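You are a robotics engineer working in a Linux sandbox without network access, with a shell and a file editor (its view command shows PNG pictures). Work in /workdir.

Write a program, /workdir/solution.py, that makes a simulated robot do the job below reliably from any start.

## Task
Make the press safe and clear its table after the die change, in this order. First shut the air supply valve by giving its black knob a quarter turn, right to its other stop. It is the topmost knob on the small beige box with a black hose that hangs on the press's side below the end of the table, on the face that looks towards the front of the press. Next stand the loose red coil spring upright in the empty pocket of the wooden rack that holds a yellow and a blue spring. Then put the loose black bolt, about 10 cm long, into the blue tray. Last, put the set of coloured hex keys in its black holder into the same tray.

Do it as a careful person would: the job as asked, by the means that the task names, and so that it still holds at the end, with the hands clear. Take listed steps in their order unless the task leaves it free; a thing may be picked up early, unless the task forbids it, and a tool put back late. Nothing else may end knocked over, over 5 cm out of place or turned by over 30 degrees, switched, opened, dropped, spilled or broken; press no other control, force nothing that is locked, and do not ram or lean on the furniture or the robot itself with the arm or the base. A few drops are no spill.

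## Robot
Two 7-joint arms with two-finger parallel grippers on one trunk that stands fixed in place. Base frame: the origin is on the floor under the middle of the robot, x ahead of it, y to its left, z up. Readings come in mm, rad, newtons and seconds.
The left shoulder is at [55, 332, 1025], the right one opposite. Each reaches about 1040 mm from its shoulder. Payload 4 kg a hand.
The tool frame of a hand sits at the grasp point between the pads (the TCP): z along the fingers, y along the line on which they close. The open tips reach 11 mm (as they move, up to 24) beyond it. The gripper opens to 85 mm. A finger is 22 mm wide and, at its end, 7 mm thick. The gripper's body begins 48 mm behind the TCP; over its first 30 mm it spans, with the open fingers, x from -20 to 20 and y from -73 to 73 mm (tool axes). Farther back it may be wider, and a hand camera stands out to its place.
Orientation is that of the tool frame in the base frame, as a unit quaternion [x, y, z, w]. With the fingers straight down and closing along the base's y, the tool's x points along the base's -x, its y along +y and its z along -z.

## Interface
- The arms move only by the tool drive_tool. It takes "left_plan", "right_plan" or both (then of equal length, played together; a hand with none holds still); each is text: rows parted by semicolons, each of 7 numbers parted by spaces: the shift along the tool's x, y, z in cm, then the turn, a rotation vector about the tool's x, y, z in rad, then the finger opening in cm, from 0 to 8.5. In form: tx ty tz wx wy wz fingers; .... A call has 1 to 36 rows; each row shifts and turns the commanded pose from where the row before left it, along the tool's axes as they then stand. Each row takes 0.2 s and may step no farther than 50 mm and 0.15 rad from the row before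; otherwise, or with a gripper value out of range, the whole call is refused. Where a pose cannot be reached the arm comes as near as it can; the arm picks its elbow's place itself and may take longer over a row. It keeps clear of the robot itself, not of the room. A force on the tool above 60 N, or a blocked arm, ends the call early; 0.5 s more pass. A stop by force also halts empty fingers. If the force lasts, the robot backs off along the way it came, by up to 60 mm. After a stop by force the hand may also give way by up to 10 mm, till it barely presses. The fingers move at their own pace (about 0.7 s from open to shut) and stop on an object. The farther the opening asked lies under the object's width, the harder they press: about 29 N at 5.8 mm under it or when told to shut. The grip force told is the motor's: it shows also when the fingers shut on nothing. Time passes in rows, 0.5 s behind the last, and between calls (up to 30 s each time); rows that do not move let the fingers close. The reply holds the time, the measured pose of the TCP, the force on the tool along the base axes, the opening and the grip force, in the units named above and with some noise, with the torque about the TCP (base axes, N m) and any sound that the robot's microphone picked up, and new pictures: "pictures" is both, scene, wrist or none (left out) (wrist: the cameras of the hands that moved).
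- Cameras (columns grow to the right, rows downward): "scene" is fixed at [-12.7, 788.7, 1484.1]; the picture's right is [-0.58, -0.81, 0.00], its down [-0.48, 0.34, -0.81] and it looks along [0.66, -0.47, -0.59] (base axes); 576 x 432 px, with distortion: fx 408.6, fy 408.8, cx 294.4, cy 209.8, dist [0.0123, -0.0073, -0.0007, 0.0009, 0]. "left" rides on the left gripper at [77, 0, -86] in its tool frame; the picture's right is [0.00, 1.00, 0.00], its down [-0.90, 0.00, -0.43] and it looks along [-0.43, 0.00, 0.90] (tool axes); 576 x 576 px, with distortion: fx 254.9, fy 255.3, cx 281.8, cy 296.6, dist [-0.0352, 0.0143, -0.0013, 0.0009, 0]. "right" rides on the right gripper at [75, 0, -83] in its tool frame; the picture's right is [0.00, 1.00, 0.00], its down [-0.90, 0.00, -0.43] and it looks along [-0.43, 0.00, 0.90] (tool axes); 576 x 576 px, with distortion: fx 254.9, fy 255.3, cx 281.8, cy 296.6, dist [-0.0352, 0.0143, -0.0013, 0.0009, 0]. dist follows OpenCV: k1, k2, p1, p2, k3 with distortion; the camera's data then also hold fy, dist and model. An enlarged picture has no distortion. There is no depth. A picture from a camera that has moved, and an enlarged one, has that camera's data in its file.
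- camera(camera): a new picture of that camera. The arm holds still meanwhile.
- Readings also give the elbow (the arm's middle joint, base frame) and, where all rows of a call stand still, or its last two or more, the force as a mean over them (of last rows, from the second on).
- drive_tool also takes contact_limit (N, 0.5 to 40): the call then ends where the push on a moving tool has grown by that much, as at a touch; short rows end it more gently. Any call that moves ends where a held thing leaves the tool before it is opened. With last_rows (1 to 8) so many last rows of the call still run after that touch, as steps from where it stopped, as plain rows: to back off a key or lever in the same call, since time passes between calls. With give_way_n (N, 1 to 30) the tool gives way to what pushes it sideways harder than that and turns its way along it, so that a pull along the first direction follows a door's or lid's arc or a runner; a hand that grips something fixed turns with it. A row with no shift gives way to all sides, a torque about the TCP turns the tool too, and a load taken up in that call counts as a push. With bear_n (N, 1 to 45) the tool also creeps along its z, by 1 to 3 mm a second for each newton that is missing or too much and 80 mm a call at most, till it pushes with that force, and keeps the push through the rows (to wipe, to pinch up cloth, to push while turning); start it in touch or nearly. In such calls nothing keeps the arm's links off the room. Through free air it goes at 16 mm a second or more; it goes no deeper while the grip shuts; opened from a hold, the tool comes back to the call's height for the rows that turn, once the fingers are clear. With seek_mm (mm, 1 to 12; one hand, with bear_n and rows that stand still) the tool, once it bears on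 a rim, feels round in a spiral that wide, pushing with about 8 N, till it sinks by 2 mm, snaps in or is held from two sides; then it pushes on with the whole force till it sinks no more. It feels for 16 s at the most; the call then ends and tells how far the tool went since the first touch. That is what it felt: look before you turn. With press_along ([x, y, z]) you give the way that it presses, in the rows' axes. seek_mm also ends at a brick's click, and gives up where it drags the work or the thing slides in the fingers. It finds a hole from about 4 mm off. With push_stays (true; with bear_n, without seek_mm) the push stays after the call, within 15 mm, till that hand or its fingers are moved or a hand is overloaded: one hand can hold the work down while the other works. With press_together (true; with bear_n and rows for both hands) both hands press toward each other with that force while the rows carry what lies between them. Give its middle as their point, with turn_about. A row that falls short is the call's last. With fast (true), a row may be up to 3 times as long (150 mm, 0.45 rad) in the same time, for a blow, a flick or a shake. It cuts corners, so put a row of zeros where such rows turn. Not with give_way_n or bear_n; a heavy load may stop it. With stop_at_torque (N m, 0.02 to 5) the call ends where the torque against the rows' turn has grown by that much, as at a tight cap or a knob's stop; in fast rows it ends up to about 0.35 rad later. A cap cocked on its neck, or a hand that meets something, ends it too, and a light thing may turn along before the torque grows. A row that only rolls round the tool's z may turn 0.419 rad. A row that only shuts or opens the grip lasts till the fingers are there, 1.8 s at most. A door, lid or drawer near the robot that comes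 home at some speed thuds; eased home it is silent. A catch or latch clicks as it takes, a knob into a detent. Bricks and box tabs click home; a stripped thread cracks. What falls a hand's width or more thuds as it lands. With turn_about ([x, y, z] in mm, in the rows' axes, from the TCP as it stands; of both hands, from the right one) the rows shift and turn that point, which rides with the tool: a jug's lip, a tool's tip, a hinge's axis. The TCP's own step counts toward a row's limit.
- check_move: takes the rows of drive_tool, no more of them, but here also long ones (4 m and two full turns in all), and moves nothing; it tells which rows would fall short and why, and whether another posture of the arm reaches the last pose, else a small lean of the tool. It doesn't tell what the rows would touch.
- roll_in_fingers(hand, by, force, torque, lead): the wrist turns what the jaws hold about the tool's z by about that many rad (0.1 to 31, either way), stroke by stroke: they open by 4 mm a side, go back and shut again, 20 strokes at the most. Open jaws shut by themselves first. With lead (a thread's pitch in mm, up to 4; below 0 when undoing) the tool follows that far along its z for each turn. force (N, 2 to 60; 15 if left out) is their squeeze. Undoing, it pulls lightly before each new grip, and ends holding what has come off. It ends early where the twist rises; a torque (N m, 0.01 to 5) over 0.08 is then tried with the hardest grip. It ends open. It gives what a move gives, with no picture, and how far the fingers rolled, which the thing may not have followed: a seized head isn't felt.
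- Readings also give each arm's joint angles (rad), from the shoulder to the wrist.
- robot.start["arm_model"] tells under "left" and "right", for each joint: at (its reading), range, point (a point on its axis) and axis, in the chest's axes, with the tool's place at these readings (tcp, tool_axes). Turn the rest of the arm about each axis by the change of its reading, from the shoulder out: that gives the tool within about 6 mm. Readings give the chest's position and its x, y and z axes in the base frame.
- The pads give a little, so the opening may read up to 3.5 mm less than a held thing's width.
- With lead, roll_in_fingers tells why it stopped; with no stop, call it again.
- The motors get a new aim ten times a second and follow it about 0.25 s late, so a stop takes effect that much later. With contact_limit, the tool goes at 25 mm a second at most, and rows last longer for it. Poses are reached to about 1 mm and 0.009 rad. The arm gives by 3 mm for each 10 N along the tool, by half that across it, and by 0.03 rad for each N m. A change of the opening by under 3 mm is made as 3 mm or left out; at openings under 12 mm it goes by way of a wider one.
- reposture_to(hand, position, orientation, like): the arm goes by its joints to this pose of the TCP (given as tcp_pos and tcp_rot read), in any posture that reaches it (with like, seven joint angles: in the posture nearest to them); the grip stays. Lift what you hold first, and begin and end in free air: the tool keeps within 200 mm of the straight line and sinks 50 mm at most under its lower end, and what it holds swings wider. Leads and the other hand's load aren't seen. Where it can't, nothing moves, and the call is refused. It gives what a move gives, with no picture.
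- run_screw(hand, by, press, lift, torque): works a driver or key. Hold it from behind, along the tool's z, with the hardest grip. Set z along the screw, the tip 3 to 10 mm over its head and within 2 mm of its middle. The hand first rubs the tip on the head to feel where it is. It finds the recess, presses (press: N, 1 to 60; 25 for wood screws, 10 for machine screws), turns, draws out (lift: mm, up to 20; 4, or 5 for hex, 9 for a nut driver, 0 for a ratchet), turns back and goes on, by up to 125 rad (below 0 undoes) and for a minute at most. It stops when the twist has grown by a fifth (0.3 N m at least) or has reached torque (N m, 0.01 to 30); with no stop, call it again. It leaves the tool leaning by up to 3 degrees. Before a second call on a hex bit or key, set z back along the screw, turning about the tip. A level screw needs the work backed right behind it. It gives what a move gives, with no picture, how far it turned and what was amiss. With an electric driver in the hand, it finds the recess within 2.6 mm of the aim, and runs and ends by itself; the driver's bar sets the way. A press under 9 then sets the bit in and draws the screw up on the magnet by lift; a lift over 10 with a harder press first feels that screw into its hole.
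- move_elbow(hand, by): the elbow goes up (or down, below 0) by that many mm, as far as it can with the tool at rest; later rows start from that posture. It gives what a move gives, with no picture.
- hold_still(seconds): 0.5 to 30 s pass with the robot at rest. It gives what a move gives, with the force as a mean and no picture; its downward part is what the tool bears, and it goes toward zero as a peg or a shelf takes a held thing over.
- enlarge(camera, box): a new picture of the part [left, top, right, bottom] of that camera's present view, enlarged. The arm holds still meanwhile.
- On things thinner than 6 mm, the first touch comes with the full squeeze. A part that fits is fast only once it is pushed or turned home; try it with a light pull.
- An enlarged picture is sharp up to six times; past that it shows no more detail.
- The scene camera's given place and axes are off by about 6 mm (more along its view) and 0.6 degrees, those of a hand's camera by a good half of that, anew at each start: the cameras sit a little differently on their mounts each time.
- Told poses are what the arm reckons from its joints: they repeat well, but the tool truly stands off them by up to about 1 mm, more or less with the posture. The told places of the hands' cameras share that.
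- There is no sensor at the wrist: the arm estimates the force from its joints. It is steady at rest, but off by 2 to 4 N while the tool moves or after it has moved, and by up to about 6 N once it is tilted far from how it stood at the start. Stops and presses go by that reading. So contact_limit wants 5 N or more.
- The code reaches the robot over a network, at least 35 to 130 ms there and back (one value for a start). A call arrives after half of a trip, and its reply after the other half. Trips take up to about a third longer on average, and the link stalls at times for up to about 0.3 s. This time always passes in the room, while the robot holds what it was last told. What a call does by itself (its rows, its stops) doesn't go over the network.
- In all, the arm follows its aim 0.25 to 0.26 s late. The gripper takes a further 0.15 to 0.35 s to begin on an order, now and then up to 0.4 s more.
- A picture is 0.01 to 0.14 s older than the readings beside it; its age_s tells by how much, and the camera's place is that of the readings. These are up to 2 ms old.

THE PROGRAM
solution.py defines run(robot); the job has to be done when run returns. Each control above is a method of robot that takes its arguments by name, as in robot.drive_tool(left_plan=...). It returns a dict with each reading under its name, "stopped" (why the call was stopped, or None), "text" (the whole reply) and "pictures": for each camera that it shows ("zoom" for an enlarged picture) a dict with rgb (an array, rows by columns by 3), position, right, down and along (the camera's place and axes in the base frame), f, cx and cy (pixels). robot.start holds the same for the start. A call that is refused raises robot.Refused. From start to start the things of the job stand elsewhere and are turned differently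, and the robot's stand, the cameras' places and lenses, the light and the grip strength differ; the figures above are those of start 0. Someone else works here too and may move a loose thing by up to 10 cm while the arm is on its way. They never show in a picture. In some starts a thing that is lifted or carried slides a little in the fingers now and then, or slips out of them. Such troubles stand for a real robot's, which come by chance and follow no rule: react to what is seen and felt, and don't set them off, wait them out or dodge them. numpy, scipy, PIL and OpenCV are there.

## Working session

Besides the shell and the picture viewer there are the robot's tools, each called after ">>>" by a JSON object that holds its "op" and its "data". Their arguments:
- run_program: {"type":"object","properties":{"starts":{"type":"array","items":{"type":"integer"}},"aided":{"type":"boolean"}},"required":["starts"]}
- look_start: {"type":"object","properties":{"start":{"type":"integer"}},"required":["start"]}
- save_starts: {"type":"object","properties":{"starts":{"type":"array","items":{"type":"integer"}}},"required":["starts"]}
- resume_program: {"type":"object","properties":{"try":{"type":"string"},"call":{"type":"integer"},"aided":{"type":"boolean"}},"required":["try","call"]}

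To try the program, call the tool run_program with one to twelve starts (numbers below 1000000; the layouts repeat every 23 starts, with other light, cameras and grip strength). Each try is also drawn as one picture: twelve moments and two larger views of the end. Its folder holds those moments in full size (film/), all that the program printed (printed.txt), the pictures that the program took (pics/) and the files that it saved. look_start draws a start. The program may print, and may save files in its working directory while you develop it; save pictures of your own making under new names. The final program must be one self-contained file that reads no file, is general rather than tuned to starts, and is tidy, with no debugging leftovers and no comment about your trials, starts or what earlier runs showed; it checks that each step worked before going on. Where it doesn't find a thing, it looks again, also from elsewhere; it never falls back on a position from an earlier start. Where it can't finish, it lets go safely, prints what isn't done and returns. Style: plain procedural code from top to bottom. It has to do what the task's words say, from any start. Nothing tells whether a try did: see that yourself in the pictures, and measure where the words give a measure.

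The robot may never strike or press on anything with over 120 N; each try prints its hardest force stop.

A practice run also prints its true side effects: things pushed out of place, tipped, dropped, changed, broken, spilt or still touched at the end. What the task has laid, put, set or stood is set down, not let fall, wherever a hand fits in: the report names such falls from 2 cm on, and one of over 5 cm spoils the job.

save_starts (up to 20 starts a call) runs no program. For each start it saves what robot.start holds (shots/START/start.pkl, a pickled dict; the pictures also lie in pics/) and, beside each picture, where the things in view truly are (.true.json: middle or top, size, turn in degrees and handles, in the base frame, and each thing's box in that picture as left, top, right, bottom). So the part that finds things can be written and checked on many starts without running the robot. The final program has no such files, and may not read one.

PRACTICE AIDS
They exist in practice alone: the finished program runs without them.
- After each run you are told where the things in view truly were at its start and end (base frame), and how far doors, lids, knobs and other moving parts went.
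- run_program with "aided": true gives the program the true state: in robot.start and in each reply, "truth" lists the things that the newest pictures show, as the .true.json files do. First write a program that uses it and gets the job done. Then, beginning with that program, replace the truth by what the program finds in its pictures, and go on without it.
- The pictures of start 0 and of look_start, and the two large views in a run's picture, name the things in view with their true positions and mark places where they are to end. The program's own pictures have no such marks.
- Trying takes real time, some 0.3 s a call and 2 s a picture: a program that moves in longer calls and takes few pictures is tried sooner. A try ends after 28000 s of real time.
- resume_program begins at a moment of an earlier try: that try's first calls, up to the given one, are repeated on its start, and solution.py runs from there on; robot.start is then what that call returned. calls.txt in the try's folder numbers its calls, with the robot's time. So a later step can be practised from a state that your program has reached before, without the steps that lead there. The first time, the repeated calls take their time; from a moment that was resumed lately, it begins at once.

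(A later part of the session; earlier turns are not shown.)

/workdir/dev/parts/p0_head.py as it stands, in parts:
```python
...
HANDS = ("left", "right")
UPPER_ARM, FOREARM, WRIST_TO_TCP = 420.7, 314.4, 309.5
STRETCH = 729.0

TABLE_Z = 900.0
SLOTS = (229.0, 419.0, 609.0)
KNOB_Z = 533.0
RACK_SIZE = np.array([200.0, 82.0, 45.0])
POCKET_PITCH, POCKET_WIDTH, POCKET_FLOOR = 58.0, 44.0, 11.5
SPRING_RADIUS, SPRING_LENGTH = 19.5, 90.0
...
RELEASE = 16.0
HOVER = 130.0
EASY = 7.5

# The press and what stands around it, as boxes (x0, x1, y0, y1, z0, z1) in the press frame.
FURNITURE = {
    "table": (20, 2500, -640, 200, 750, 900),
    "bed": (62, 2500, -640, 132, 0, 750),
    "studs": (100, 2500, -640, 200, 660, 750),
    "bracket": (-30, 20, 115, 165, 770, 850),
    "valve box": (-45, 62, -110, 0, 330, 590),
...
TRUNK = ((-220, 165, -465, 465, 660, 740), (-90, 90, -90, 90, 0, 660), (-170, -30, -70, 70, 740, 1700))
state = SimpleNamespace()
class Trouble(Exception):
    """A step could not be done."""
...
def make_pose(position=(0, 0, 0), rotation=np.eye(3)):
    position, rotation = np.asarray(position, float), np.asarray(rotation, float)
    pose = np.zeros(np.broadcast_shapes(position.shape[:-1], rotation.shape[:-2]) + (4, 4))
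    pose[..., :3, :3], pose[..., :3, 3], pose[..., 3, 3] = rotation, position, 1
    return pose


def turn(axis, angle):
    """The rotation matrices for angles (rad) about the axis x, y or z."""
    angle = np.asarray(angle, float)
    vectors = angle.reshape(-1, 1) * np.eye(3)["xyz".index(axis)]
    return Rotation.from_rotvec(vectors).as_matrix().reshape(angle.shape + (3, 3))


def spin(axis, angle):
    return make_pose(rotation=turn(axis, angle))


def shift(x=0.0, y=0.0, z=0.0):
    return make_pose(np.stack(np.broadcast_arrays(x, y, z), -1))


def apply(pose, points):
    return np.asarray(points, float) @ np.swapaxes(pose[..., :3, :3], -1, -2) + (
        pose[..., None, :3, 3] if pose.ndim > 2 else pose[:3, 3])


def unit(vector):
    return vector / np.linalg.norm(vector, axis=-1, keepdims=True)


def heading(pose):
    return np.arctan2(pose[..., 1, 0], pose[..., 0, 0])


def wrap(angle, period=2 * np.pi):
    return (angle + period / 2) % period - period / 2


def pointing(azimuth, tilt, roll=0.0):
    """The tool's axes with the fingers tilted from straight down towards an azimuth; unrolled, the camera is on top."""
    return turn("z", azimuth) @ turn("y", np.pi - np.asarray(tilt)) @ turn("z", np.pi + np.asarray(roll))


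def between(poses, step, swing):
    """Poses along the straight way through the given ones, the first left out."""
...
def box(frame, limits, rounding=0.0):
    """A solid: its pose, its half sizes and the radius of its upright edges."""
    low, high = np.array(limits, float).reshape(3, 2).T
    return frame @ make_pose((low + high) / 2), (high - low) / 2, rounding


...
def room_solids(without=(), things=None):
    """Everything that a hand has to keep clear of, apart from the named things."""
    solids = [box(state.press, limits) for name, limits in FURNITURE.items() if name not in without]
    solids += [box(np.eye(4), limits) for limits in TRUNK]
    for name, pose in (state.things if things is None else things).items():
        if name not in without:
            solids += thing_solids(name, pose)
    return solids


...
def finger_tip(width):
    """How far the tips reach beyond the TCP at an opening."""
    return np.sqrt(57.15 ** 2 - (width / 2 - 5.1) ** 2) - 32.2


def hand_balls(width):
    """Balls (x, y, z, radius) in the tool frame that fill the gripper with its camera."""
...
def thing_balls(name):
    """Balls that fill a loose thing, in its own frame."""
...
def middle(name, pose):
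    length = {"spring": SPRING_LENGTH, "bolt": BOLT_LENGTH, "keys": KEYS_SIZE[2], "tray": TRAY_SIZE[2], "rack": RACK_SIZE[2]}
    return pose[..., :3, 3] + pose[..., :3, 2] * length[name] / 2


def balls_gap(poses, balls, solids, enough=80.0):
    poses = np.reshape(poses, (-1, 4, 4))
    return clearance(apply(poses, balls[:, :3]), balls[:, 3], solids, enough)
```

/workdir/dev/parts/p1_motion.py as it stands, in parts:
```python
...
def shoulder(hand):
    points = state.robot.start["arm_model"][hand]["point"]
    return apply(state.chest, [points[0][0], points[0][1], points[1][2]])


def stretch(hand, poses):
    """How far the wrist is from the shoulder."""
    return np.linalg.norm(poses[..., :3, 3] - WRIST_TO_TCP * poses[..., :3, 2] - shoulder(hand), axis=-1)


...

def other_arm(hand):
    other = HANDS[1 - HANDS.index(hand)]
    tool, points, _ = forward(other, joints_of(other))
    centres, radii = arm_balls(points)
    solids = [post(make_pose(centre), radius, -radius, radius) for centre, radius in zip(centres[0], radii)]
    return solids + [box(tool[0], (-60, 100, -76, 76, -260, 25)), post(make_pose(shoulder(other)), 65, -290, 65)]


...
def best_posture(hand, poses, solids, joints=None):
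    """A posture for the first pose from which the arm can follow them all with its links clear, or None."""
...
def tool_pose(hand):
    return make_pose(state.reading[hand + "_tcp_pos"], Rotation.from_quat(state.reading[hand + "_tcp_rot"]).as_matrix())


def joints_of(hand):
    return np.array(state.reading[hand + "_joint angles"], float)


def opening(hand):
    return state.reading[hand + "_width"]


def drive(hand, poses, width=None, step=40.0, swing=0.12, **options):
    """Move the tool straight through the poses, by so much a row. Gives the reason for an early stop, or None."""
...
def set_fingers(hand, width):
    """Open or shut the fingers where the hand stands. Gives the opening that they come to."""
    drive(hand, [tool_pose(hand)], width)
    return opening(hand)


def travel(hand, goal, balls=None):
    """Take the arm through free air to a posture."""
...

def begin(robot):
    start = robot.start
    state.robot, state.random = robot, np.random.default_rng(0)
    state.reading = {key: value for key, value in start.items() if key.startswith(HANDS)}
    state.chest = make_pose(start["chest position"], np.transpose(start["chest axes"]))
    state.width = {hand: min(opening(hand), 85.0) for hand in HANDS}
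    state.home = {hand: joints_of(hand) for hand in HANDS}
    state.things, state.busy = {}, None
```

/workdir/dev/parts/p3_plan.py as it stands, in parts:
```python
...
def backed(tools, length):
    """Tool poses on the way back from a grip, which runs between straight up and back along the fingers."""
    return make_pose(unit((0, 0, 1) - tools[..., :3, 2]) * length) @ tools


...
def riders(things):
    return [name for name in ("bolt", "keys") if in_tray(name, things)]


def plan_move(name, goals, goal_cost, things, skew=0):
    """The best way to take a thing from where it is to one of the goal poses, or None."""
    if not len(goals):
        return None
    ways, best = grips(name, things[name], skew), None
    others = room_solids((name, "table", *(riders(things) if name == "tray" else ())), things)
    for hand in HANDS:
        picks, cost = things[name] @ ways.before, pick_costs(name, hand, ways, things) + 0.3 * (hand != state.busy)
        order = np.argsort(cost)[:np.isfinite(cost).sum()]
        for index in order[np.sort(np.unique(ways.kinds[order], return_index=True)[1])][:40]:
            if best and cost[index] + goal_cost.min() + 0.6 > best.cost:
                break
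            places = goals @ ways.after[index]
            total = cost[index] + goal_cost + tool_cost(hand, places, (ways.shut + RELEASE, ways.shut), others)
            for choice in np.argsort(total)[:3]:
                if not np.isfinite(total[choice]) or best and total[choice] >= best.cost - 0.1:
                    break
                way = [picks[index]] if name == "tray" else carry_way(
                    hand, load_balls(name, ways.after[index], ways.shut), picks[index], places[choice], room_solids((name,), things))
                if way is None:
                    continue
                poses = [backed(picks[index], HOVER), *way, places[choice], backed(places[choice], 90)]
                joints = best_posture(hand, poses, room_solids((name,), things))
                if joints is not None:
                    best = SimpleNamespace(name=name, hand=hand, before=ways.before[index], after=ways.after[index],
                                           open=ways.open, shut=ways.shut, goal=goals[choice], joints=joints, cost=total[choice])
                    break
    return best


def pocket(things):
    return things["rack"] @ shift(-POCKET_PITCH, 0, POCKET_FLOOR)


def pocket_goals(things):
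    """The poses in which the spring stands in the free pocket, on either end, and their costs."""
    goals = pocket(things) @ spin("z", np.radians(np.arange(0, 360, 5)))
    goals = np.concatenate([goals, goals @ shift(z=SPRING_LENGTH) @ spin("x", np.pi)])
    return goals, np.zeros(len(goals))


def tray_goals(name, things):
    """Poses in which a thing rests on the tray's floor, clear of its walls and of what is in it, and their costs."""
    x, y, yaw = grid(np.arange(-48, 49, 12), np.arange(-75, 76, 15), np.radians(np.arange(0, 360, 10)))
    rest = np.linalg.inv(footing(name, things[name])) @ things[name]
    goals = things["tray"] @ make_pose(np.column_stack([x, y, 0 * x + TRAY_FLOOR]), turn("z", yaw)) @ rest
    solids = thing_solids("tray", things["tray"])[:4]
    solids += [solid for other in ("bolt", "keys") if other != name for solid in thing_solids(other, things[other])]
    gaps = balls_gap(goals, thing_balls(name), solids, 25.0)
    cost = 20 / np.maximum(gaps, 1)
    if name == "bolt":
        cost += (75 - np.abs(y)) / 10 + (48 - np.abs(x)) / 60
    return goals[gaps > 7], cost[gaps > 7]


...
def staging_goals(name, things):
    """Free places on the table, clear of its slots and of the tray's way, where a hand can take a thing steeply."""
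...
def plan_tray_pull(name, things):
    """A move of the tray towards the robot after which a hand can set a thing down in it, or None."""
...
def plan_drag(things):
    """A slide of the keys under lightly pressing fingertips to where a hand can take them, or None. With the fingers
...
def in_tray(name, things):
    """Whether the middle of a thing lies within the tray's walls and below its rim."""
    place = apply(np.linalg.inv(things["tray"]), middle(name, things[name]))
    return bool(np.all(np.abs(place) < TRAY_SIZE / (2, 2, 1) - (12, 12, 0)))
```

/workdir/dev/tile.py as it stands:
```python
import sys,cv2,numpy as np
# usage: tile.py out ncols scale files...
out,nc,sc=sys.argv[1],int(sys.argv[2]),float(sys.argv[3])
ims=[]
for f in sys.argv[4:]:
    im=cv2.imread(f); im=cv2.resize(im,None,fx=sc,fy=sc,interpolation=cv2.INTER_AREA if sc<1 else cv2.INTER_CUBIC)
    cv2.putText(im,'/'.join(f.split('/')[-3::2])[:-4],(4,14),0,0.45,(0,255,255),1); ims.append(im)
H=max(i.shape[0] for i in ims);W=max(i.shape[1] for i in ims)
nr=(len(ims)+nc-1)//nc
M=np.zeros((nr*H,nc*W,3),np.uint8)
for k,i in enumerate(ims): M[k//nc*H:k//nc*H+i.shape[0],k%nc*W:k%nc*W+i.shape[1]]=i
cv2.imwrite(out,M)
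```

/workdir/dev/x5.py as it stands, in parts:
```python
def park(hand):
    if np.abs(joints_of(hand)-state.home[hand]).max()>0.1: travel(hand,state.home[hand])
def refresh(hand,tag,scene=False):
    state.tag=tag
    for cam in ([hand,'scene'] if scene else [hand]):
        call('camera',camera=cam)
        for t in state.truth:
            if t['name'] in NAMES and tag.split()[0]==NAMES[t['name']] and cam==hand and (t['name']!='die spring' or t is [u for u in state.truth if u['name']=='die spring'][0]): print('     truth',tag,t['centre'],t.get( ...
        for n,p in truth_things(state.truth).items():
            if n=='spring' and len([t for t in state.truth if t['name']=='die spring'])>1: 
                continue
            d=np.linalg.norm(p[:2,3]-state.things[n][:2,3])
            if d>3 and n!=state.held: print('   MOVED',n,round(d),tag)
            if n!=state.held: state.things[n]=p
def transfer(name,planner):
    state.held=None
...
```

```bash
cd /workdir; ls runs/007_start1/pics/*.png | head -30; python dev/tile.py dev/t.png 3 1.0 $(ls runs/007_start1/pics/*.png | grep -v 000_ | sed -n '1p;2p;$p')
```

```text
runs/007_start1/pics/000_left.png
runs/007_start1/pics/000_right.png
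runs/007_start1/pics/000_scene.png
runs/007_start1/pics/009_left.png
runs/007_start1/pics/010_left.png
runs/007_start1/pics/013_left.png
runs/007_start1/pics/014_left.png
runs/007_start1/pics/015_left.png
runs/007_start1/pics/016_left.png
runs/007_start1/pics/017_left.png
runs/007_start1/pics/019_left.png
runs/007_start1/pics/020_left.png
runs/007_start1/pics/021_left.png
runs/007_start1/pics/022_left.png
runs/007_start1/pics/023_left.png
runs/007_start1/pics/026_left.png
```

View /workdir/dev/t.png

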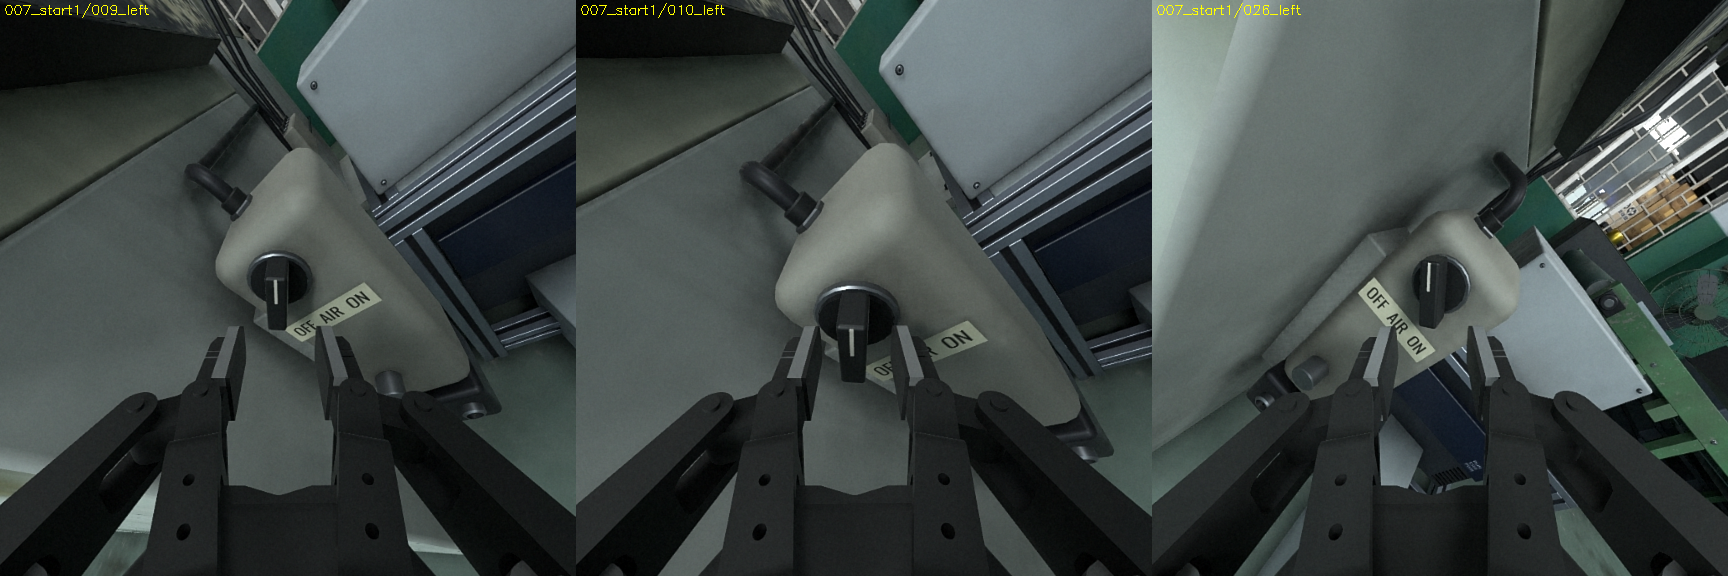

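```bash
cd /workdir/dev; python - <<'E'
p='parts/p0_head.py'; s=open(p).read()
s=s.replace("KNOB_Z = 533.0\n","KNOB_Z, KNOB_OPEN, KNOB_SHUT = 533.0, np.pi / 4, -np.pi / 4\n")
s=s.replace("HOVER = 130.0\n","HOVER, NEAR = 130.0, 50.0\n")
s=s.replace("STRETCH = 729.0\n","STRETCH = 729.0\nLOOKOUT = np.array([0, -0.35, 0, 1.69, 0, 1.02, 0])\n")
s=s.replace("""    solids = [box(state.press, limits) for name, limits in FURNITURE.items() if name not in without]
    solids += [box(np.eye(4), limits) for limits in TRUNK]
""","""    solids = [box(np.eye(4), limits) for limits in TRUNK]
    if state.press is not None:
        solids += [box(state.press, limits) for name, limits in FURNITURE.items() if name not in without]
""")
open(p,'w').write(s)
p='parts/p1_motion.py'; s=open(p).read()
s=s.replace("""def other_arm(hand):
    other = HANDS[1 - HANDS.index(hand)]
""","""def other_hand(hand):
    return HANDS[1 - HANDS.index(hand)]


def other_arm(hand):
    other = other_hand(hand)
""")
s=s.replace("""    state.home = {hand: joints_of(hand) for hand in HANDS}
    state.things, state.busy = {}, None
""","""    state.press, state.things, state.busy, state.tray_home = None, {}, None, None


""")
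s=s.replace('''def begin(robot):''','''def park(hand):
    if np.abs(joints_of(hand) - LOOKOUT).max() > 0.1:
        travel(hand, LOOKOUT)


def bring(hand, joints, width):
    """Park the other hand, set this one's fingers and take it to a posture."""
    park(other_hand(hand))
    state.busy = hand
    if abs(opening(hand) - width) > 2:
        set_fingers(hand, width)
    travel(hand, joints)


def begin(robot):''')
open(p,'w').write(s)
p='parts/p3_plan.py'; s=open(p).read()
s=s.replace('''                    best = SimpleNamespace(name=name, hand=hand, before=ways.before[index], after=ways.after[index],
                                           open=ways.open, shut=ways.shut, goal=goals[choice], joints=joints, cost=total[choice])''',
'''                    best = SimpleNamespace(name=name, hand=hand, before=ways.before[index], after=ways.after[index],
                                           open=ways.open, shut=ways.shut, goal=goals[choice], height=way[-1][2, 3],
                                           joints=joints, cost=total[choice])''')
s=s.replace('for other in ("bolt", "keys") if other != name for solid','for other in riders(things) if other != name for solid')
s=s.replace('''return [name for name in ("bolt", "keys") if in_tray(name, things)]''','''return [name for name in ("bolt", "keys") if name in things and "tray" in things and in_tray(name, things)]''')
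s=s.rstrip()+'''


def in_pocket(things):
    """Whether the spring stands upright on the floor of the free pocket."""
    place = apply(np.linalg.inv(pocket(things)), middle("spring", things["spring"]))
    return bool(abs(things["spring"][2, 2]) > 0.98 and np.all(np.abs(place - (0, 0, SPRING_LENGTH / 2)) < 12))


def plan_staging(name, things):
    """A move that leaves a thing where it is easier to take, or None."""
    goals = staging_goals(name, things)
    return plan_move(name, *goals, things, 10) or plan_move(name, *goals, things, 30)


def plan_spring(things):
    return plan_move("spring", *pocket_goals(things), things) or plan_staging("spring", things)


def plan_into_tray(name, things):
    """The next move that gets a thing into the tray, or nearer to that, or None."""
    direct = plan_move(name, *tray_goals(name, things), things, 10)
    if direct and direct.cost < EASY:
        return direct
    return plan_tray_pull(name, things) or plan_staging(name, things) or name == "keys" and plan_drag(things) or direct


def plan_tray_back(things):
    goals = between([things["tray"], state.tray_home], 5, 0.05)[::-1][:5]
    return plan_move("tray", goals, np.arange(len(goals)) * 1.0, things)


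def knob_grip(knob, angle):
    """The tool's pose with the pads on the sides of the knob's blade, leaning away from the press's bed."""
    z = unit(np.array([0.28, -0.94, -0.18]))
    y = unit(np.cross(z, (-np.sin(angle), 0, np.cos(angle))))
    return knob @ make_pose((0, 25, 0), np.column_stack([np.cross(y, z), y, z])) @ shift(z=8 - finger_tip(12))


def plan_valve(knob):
    """The hand and the posture from which the knob can be reached and turned."""
    grip = knob_grip(knob, KNOB_OPEN)
    poses = [grip @ shift(z=-HOVER), grip, grip @ spin("z", -1.0), grip @ spin("z", -1.9)]
    for hand in HANDS:
        joints = best_posture(hand, poses, room_solids())
        if joints is not None:
            return hand, joints
    raise Trouble("the valve is out of reach")


'''
open(p,'w').write(s)
E
cat > parts/p2_truth.py <<'E'
# ---- development stand-in for the vision
def look(hand):
    r=call('camera',camera=hand)
    return SimpleNamespace(hand=hand,truth=r['truth'])
def find_press(views):
    for v in views:
        if any(t['name']=='free spring pocket' for t in v.truth): return truth_press(v.truth)
    return truth_press(state.robot.start['truth'])
def find_knob(view,guess):
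    for t in view.truth:
        if t['name']=='air supply valve': return make_pose(t['pivot'],state.press[:3,:3]),np.radians(t['now'])
def locate(name,view,guess=None):
    p=truth_things(view.truth).get(name)
    if p is None or guess is None or not stands_on_base(p): return p
    period={'spring':1e-6,'bolt':np.pi/2,'keys':np.pi,'tray':np.pi,'rack':2*np.pi}[name]
    d=heading(guess)-heading(p)
    return p@spin('z',d-wrap(d,period))
def stands_on_base(p): return p[2,2]>0.9
def held_pose(view,guess):
    p=locate('spring',view,guess)
    return guess if p is None else p


E
cat > parts/p4_steps.py <<'E'
# ---------------------------------------------------------------- looking round

def overlook(spot, length):
    """A view of a spot on the table from as steeply above as a hand can get, or None."""
    for tilt, hand in product(np.radians(np.arange(20, 61, 5)), sorted(HANDS, key=lambda h: np.linalg.norm(spot - shoulder(h)))):
        x, y, _ = spot - shoulder(hand)
        pose = make_pose(spot, pointing(np.arctan2(y, x), tilt)) @ shift(-77, 0, 86 - length)
        if stretch(hand, pose) < 700 and balls_gap(pose, hand_balls(85), room_solids())[0] > 50:
            joints = best_posture(hand, [pose, pose], room_solids())
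            if joints is not None:
                bring(hand, joints, 85)
                return look(hand)
    return None


def apart(name, a, b):
    """How far the points of a thing lie apart in two poses, at most."""
    points = thing_balls(name)[:, :3] if name != "rack" else [(-POCKET_PITCH, 0, 0), (POCKET_PITCH, 0, 0)]
    return np.linalg.norm(apply(a, points) - apply(b, points), axis=1).max()


def renew(name, pose):
    """Take a new pose for a thing; what lies in the tray goes along with it."""
    things = state.things
    for rider in riders(things) if name == "tray" else ():
        things[rider] = pose @ np.linalg.inv(things[name]) @ things[rider]
    things[name] = pose


def take_stock(needed):
    """Look over the table for the loose things, and from other places for the needed ones that did not show."""
    things = state.things
    missing = [name for name in ("rack", "tray", "spring", "bolt", "keys") if name not in riders(things)]
    for spot in VANTAGES:
        view = overlook(apply(state.press, (*spot[:2], TABLE_Z)), spot[2])
        for name in list(missing) if view else ():
            seen = locate(name, view, things.get(name))
            if seen is not None:
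                missing.remove(name)
                if name not in things or apart(name, seen, things[name]) > 10:
                    renew(name, seen)
        if not set(missing) & set(needed):
            return
    raise Trouble("could not find the " + " and the ".join(name for name in missing if name in needed))


def survey():
    """Find the press from the hands' resting places."""
    for hand in HANDS:
        park(hand)
    state.press = find_press([look(hand) for hand in HANDS])
    if state.press is None:
        raise Trouble("could not find the press's table")


# ---------------------------------------------------------------- handling

def close_in(plan):
    """Bring the hand near to a thing, looking at it on the way. False if it is not where the plan has it."""
    name, hand, things = plan.name, plan.hand, state.things
    planned = things[name]
    bring(hand, plan.joints, plan.open)
    for back in (HOVER, NEAR):
        drive(hand, [backed(things[name] @ plan.before, back)], step=25)
        state.tag = f"{name} back {back:.0f}"
        seen = locate(name, look(hand), things[name])
        if seen is not None:
            renew(name, seen)
        if seen is None or apart(name, seen, planned) > 6:
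            drive(hand, [backed(planned @ plan.before, HOVER)], step=25)
            return False
    return True


def holds(plan):
    return abs(opening(plan.hand) - plan.shut) < min(6, plan.shut - 1)


def grasp(plan):
    """Go the last bit and shut the fingers. False if something was in the way or they hold nothing."""
    if drive(plan.hand, [state.things[plan.name] @ plan.before], step=10, contact_limit=10):
        return False
    set_fingers(plan.hand, 0)
    return holds(plan)


def lower(hand, place):
    """Let the tool down on a place until it meets something. Gives how far above the place it stopped."""
    if not drive(hand, [shift(z=10) @ place], step=10, contact_limit=8):
        drive(hand, [shift(z=-10) @ place], step=2, contact_limit=6)
    return tool_pose(hand)[2, 3] - place[2, 3]


def at_height(pose, height):
    return shift(z=height - pose[2, 3]) @ pose


def set_down(plan, anchor):
    """Lower the held thing on its goal, which goes with the anchor. False, with the hand up again, where it won't go."""
    name, hand, things, grip, goal = plan.name, plan.hand, state.things, plan.after, plan.goal
    state.tag = f"{name} over"
    view = look(hand)
    if anchor:
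        seen = locate(anchor, view, things[anchor])
        if seen is not None:
            goal, moved = seen @ np.linalg.inv(things[anchor]) @ goal, apart(anchor, seen, things[anchor])
            renew(anchor, seen)
        if seen is None or moved > 10:
            return False
    if name == "spring":
        grip = np.linalg.inv(held_pose(view, tool_pose(hand) @ np.linalg.inv(grip))) @ tool_pose(hand)
    for x, y in NUDGES if anchor == "rack" else NUDGES[:1]:
        place = make_pose(things[anchor][:3, :3] @ (x, y, 0) if anchor else (0, 0, 0)) @ goal @ grip
        drive(hand, [at_height(place, tool_pose(hand)[2, 3])], step=10)
        if lower(hand, place) < 14 or not holds(plan):
            things[name] = goal
            return True
        drive(hand, [shift(z=8) @ tool_pose(hand)])
    drive(hand, [at_height(tool_pose(hand), plan.height)], step=20)
    return False


def carry(plan):
    """Lift the held thing, take it over to its goal and set it down; failing that, set it down where it was."""
    hand, pick = plan.hand, tool_pose(plan.hand)
    after = {**state.things, plan.name: plan.goal}
    anchor = "rack" if plan.name == "spring" and in_pocket(after) else "tray" if plan.name in riders(after) else None
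    stop = (drive(hand, [at_height(pick, plan.height)], step=20)
            or drive(hand, [at_height(plan.goal @ plan.after, plan.height)], step=30))
    if holds(plan) and (stop or not set_down(plan, anchor)) and holds(plan):
        drive(hand, [at_height(pick, plan.height)], step=30)
        lower(hand, pick)


def slide(plan):
    """Draw the held tray over the table."""
    drive(plan.hand, [plan.goal @ plan.after], step=8, contact_limit=25)
    renew("tray", tool_pose(plan.hand) @ np.linalg.inv(plan.after))


def drag(plan):
    """Put the fingertips on top of the keys and draw them along."""
    hand, start = plan.hand, state.things[plan.name] @ plan.before
    if not drive(hand, [shift(z=14) @ start], step=10, contact_limit=10) and abs(lower(hand, start)) < 8:
        goal = at_height(plan.goal @ plan.before, tool_pose(hand)[2, 3])
        drive(hand, [goal], step=4, swing=0.04, bear_n=10, press_along=(-start[2, :3]).tolist())
        state.things[plan.name] = plan.goal


def perform(plan):
    """Carry out a plan, leave the hand clear and see where the thing has got to. False if it is not in sight."""
    name, hand, things = plan.name, plan.hand, state.things
    if name == "tray" and state.tray_home is None:
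        state.tray_home = things[name]
    if plan.after is None:
        drag(plan)
    elif grasp(plan):
        (slide if name == "tray" else carry)(plan)
    if plan.after is not None and state.width[hand] == 0 and opening(hand) > 1:
        set_fingers(hand, opening(hand) + RELEASE)
    drive(hand, [backed(tool_pose(hand), 90)], step=25)
    set_fingers(hand, 85)
    state.tag = f"{name} left"
    seen = locate(name, look(hand), things[name])
    if seen is not None:
        renew(name, seen)
    elif name != "tray":
        del things[name]


def work(needed, done, choose):
    """Make the chosen moves, looking over the table between them, until the step is seen to be done."""
    state.tag = "stock"
    take_stock(needed)
    for _ in range(16):
        if done(state.things):
            return
        plan = choose(state.things)
        note(plan)
        if not plan:
            raise Trouble("no hand can reach it")
        before = state.things[plan.name]
        if close_in(plan):
            perform(plan)
        elif state.things[plan.name] is not before:
            continue
        if not (all(name in state.things for name in needed) and done(state.things)):
            state.tag = "stock"
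            take_stock(needed)
    if not done(state.things):
        raise Trouble("too many attempts failed")


# ---------------------------------------------------------------- the job

def turn_knob(hand, grip):
    """Roll the gripped knob until its stop is felt."""
    for _ in range(4):
        rolled = -heading(np.linalg.inv(grip) @ tool_pose(hand))
        stop = drive(hand, [grip @ spin("z", -min(max(rolled + 0.2, 1.75), 2.0))], swing=0.05, stop_at_torque=0.5)
        rolled = -heading(np.linalg.inv(grip) @ tool_pose(hand))
        note(("knob", round(np.degrees(rolled)), stop and stop[:60]))
        if stop and rolled > KNOB_OPEN - KNOB_SHUT:
            return


def shut_valve():
    state.tag = "stock"
    take_stock(())
    knob = state.press @ shift(z=KNOB_Z)
    hand, joints = plan_valve(knob)
    bring(hand, joints, 35)
    start, turned = tool_pose(hand), False
    for back in (HOVER, NEAR, 80, NEAR, 100, NEAR, 70, NEAR):
        drive(hand, [knob_grip(knob, KNOB_OPEN) @ shift(z=-back)], 35, step=25)
        state.tag = f"valve back {back:.0f}"
        seen = find_knob(look(hand), knob)
        if seen is None:
            continue
        knob, angle = seen
        if turned and abs(angle - KNOB_SHUT) < np.radians(5):
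            drive(hand, [start], step=25)
            return
        grip = knob_grip(knob, angle)
        if back == NEAR and not drive(hand, [grip @ shift(z=-25), grip], step=10, contact_limit=10):
            if set_fingers(hand, 11) > 12:
                turn_knob(hand, knob_grip(knob, KNOB_OPEN))
                turned = True
            set_fingers(hand, 35)
        if back == NEAR:
            drive(hand, [tool_pose(hand) @ shift(z=-NEAR)], step=25)
    drive(hand, [start], step=25)
    raise Trouble("the knob was not seen at its other stop")


def rack_spring():
    work(("rack", "spring"), in_pocket, plan_spring)


def put_in_tray(name):
    work(("tray", name), lambda things: in_tray(name, things), lambda things: plan_into_tray(name, things))


def put_tray_back():
    if state.tray_home is not None:
        work(("tray",), lambda things: apart("tray", things["tray"], state.tray_home) < 30, plan_tray_back)


def run(robot):
    begin(robot)
    steps = [("shutting the air valve", shut_valve),
             ("standing the red spring in the rack", rack_spring),
             ("putting the bolt into the tray", lambda: put_in_tray("bolt")),
             ("putting the hex keys into the tray", lambda: put_in_tray("keys"))]
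    try:
        state.tag = "survey"
        survey()
        while steps:
            steps[0][1]()
            steps.pop(0)
    except Trouble as trouble:
        print(f"Not done: {'; '.join(what for what, _ in steps)}. Reason: {trouble}.")
    try:
        put_tray_back()
    except Trouble as trouble:
        print(f"Not done: sliding the tray back to its place. Reason: {trouble}.")
    try:
        for hand in HANDS:
            park(hand)
    except Trouble as trouble:
        print(f"Not done: parking the hands. Reason: {trouble}.")
E
python - <<'E'
p='/workdir/dev/parts/p0_head.py'; s=open(p).read()
s=s.replace("EASY = 7.5\n","""EASY = 7.5
# Spots on the table (x, y in the press frame) to look at one after the other, and from how far.
VANTAGES = ((270, -80, 430), (180, -300, 380), (220, 80, 380), (400, -100, 340), (150, -120, 330), (300, -450, 430))
# Sideways steps with which the spring is offered to its pocket.
NUDGES = ((0, 0), (3, 3), (-3, -3), (3, -3), (-3, 3), (6, 0), (-6, 0), (0, 6), (0, -6))
""")
open(p,'w').write(s)
E
cat > parts/dbg.py <<'E'


# ---- development only
import json, time, pickle
np.set_printoptions(precision=2, suppress=True, linewidth=200)
NAMES={'die spring':'spring','short slot bolt':'bolt','parts tray':'tray','hex key set':'keys'}
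def truth_things(truth):
    out={}
    for t in truth:
        if t['name'] in NAMES and NAMES[t['name']] not in out and 'foot_top_z' in t:
            c=np.array(t['centre'],float); c[2]=t['foot_top_z'][0]
            out[NAMES[t['name']]]=make_pose(c,turn('z',np.radians(t['yaw'])))
            if t.get('tilt',0)>8: dlog('   TILTED',t)
        if t['name']=='free spring pocket':
            out['rack']=make_pose(t['top'],turn('z',np.radians(t['yaw']-90)))@shift(POCKET_PITCH,0,-11)
    return out
def truth_press(truth):
    pk=[t for t in truth if t['name']=='free spring pocket'][0]
    R=turn('z',np.radians(pk['yaw']-90))
    return make_pose(np.array(pk['top'])-R@np.array([138.6,-310,911]),R)
def dlog(*a):
    if getattr(state,'ncall',0): print(*a,file=open('debug.txt','a'))
def note(p):
    if isinstance(p,SimpleNamespace):
        kind='drag' if p.after is None else 'move'
        tool=state.things[p.name]@p.before
        t=f"{kind}-{p.name}/{p.hand[0]}/c{p.cost:.0f}/t{np.degrees(np.arccos(-tool[2,2])):.0f}"
        print(t,end=' '); dlog('PLAN',t,'from',state.things[p.name][:3,3],'to',p.goal[:3,3])
    else: dlog('NOTE',p)
_call=call
LOG=[]
def call(control,**a):
    try:
        r=_call(control,**a)
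    except state.robot.Refused as e:
        print('REFUSED',control,e); dlog('REFUSED',control,e); raise
    if 'truth' in r: state.truth=r['truth']
    state.ncall=getattr(state,'ncall',0)+1
    if r.get('pictures'):
        LOG.append(dict(call=state.ncall,tag=getattr(state,'tag',''),truth=r.get('truth'),reading=dict(state.reading),time=r.get('time_s'),
             things=dict(state.things),press=state.press,pictures={k:{a:b for a,b in v.items() if a!='rgb'} for k,v in r['pictures'].items()}))
        pickle.dump(LOG,open('log.pkl','wb'))
        dlog(f"  [{state.ncall}] picture",getattr(state,'tag',''),[(NAMES[t['name']],t['centre'],t.get('yaw'),t.get('tilt')) for t in r.get('truth') or [] if t['name'] in NAMES])
    if r['stopped'] and 'left the tool' in r['stopped']: print('SLIP',end=' ')
    if control=='reposture_to' and r['stopped']: print('STOP',r['stopped'],tool_pose(a['hand'])[:3,3],a['position'])
    if control in('drive_tool','reposture_to'):
        h=a.get('hand') or ('left' if 'left_plan' in a else 'right')
        if control=='drive_tool' or r['stopped']:
            p=tool_pose(h)[:3,3]
            dlog(f"  [{state.ncall}] {r['time_s']:.1f} {control[:5]} {h[0]} {p.round(1)} w{opening(h)} g{r[h+'_gripper_force']} F{r[h+'_wrist_force']}",(r['stopped'] or '')[:90],r.get('sound','') or '')
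    return r
E
cat > mk.sh <<'E'
#!/bin/bash
# mk.sh vision-part [extra]
cd /workdir/dev; cat parts/p0_head.py parts/p1_motion.py parts/$1.py parts/p3_plan.py parts/p4_steps.py parts/dbg.py $2 > ../solution.py; python -m py_compile ../solution.py
E
chmod +x mk.sh; tail -c 200 parts/p0_head.py | cat -A | tail -4; ./mk.sh p2_truth
```

```text
    poses = np.reshape(poses, (-1, 4, 4))$
    return clearance(apply(poses, balls[:, :3]), balls[:, 3], solids, enough)$
$
$
```

>>> {"op": "run_program", "data": {"starts": [0,1], "aided": true}}

```text
start 0: the program ran to its end; ended at 23 s after 9 calls; force stops 0; side effects: none; picture: runs/014_start0/film.png
truly, at the start (base frame, mm): air supply valve middle [504.0, 311.0, 533.0], turned to 45.0 degrees (shut -45.0, open 45.0); die spring middle [848.0, 349.0, 945.0], turned -134.0 degrees; free spring pocket top [831.0, 180.0, 911.0], turned 135.0 degrees; short slot bolt middle [494.0, 515.0, 950.0], turned 121.0 degrees; parts tray middle [706.0, 621.0, 937.0], turned -116.0 degrees; hex key set middle [938.0, 486.0, 914.0], turned 27.0 degrees
truly, at the end (base frame, mm): air supply valve middle [504.0, 311.0, 533.0], turned to 45.0 degrees (shut -45.0, open 45.0); die spring middle [848.0, 349.0, 945.0], turned -134.0 degrees; free spring pocket top [831.0, 180.0, 911.0], turned 135.0 degrees; short slot bolt middle [494.0, 515.0, 950.0], turned 121.0 degrees; parts tray middle [706.0, 621.0, 937.0], turned -116.0 degrees; hex key set middle [938.0, 486.0, 914.0], turned 27.0 degrees
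truly, parts that move: air supply valve turns from -45 (shut) to 45 (open) degrees: 45 at the start, 45 to 45 on the way, 45 at the end
Not done: shutting the air valve; standing the red spring in the rack; putting the bolt into the tray; putting the hex keys into the tray. Reason: the valve is out of reach.

start 1: the program ran to its end; ended at 304 s after 161 calls; force stops 0; side effects: nut tray was pushed out of place; picture: runs/014_start1/film.png
truly, at the start (base frame, mm): air supply valve middle [626.0, -36.0, 533.0], turned to 45.0 degrees (shut -45.0, open 45.0); die spring middle [885.0, -282.0, 945.0], turned 160.0 degrees; free spring pocket top [765.0, -360.0, 911.0], turned 90.0 degrees; short slot bolt middle [693.0, -98.0, 950.0], turned 54.0 degrees; parts tray middle [983.0, 76.0, 937.0], turned -79.0 degrees; hex key set middle [950.0, -166.0, 914.0], turned -72.0 degrees
truly, at the end (base frame, mm): air supply valve middle [626.0, -36.0, 533.0], turned to -45.0 degrees (shut -45.0, open 45.0); die spring middle [765.0, -361.0, 957.0], turned -170.0 degrees; free spring pocket top [765.0, -360.0, 911.0], turned 90.0 degrees; short slot bolt middle [687.0, 88.0, 954.0], turned 81.0 degrees; parts tray middle [749.0, 76.0, 937.0], turned -79.0 degrees; hex key set middle [776.0, 93.0, 918.0], turned 31.0 degrees
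truly, parts that move: air supply valve turns from -45 (shut) to 45 (open) degrees: 45 at the start, -45 to 45 on the way, -45 at the end
move-spring/r/c2/t45 move-bolt/l/c5/t45 move-keys/l/c9/t65 move-tray/r/c3/t60 move-keys/r/c5/t30 move-keys/r/c5/t30 move-keys/r/c5/t30 Not done: sliding the tray back to its place. Reason: no hand can reach it.
```

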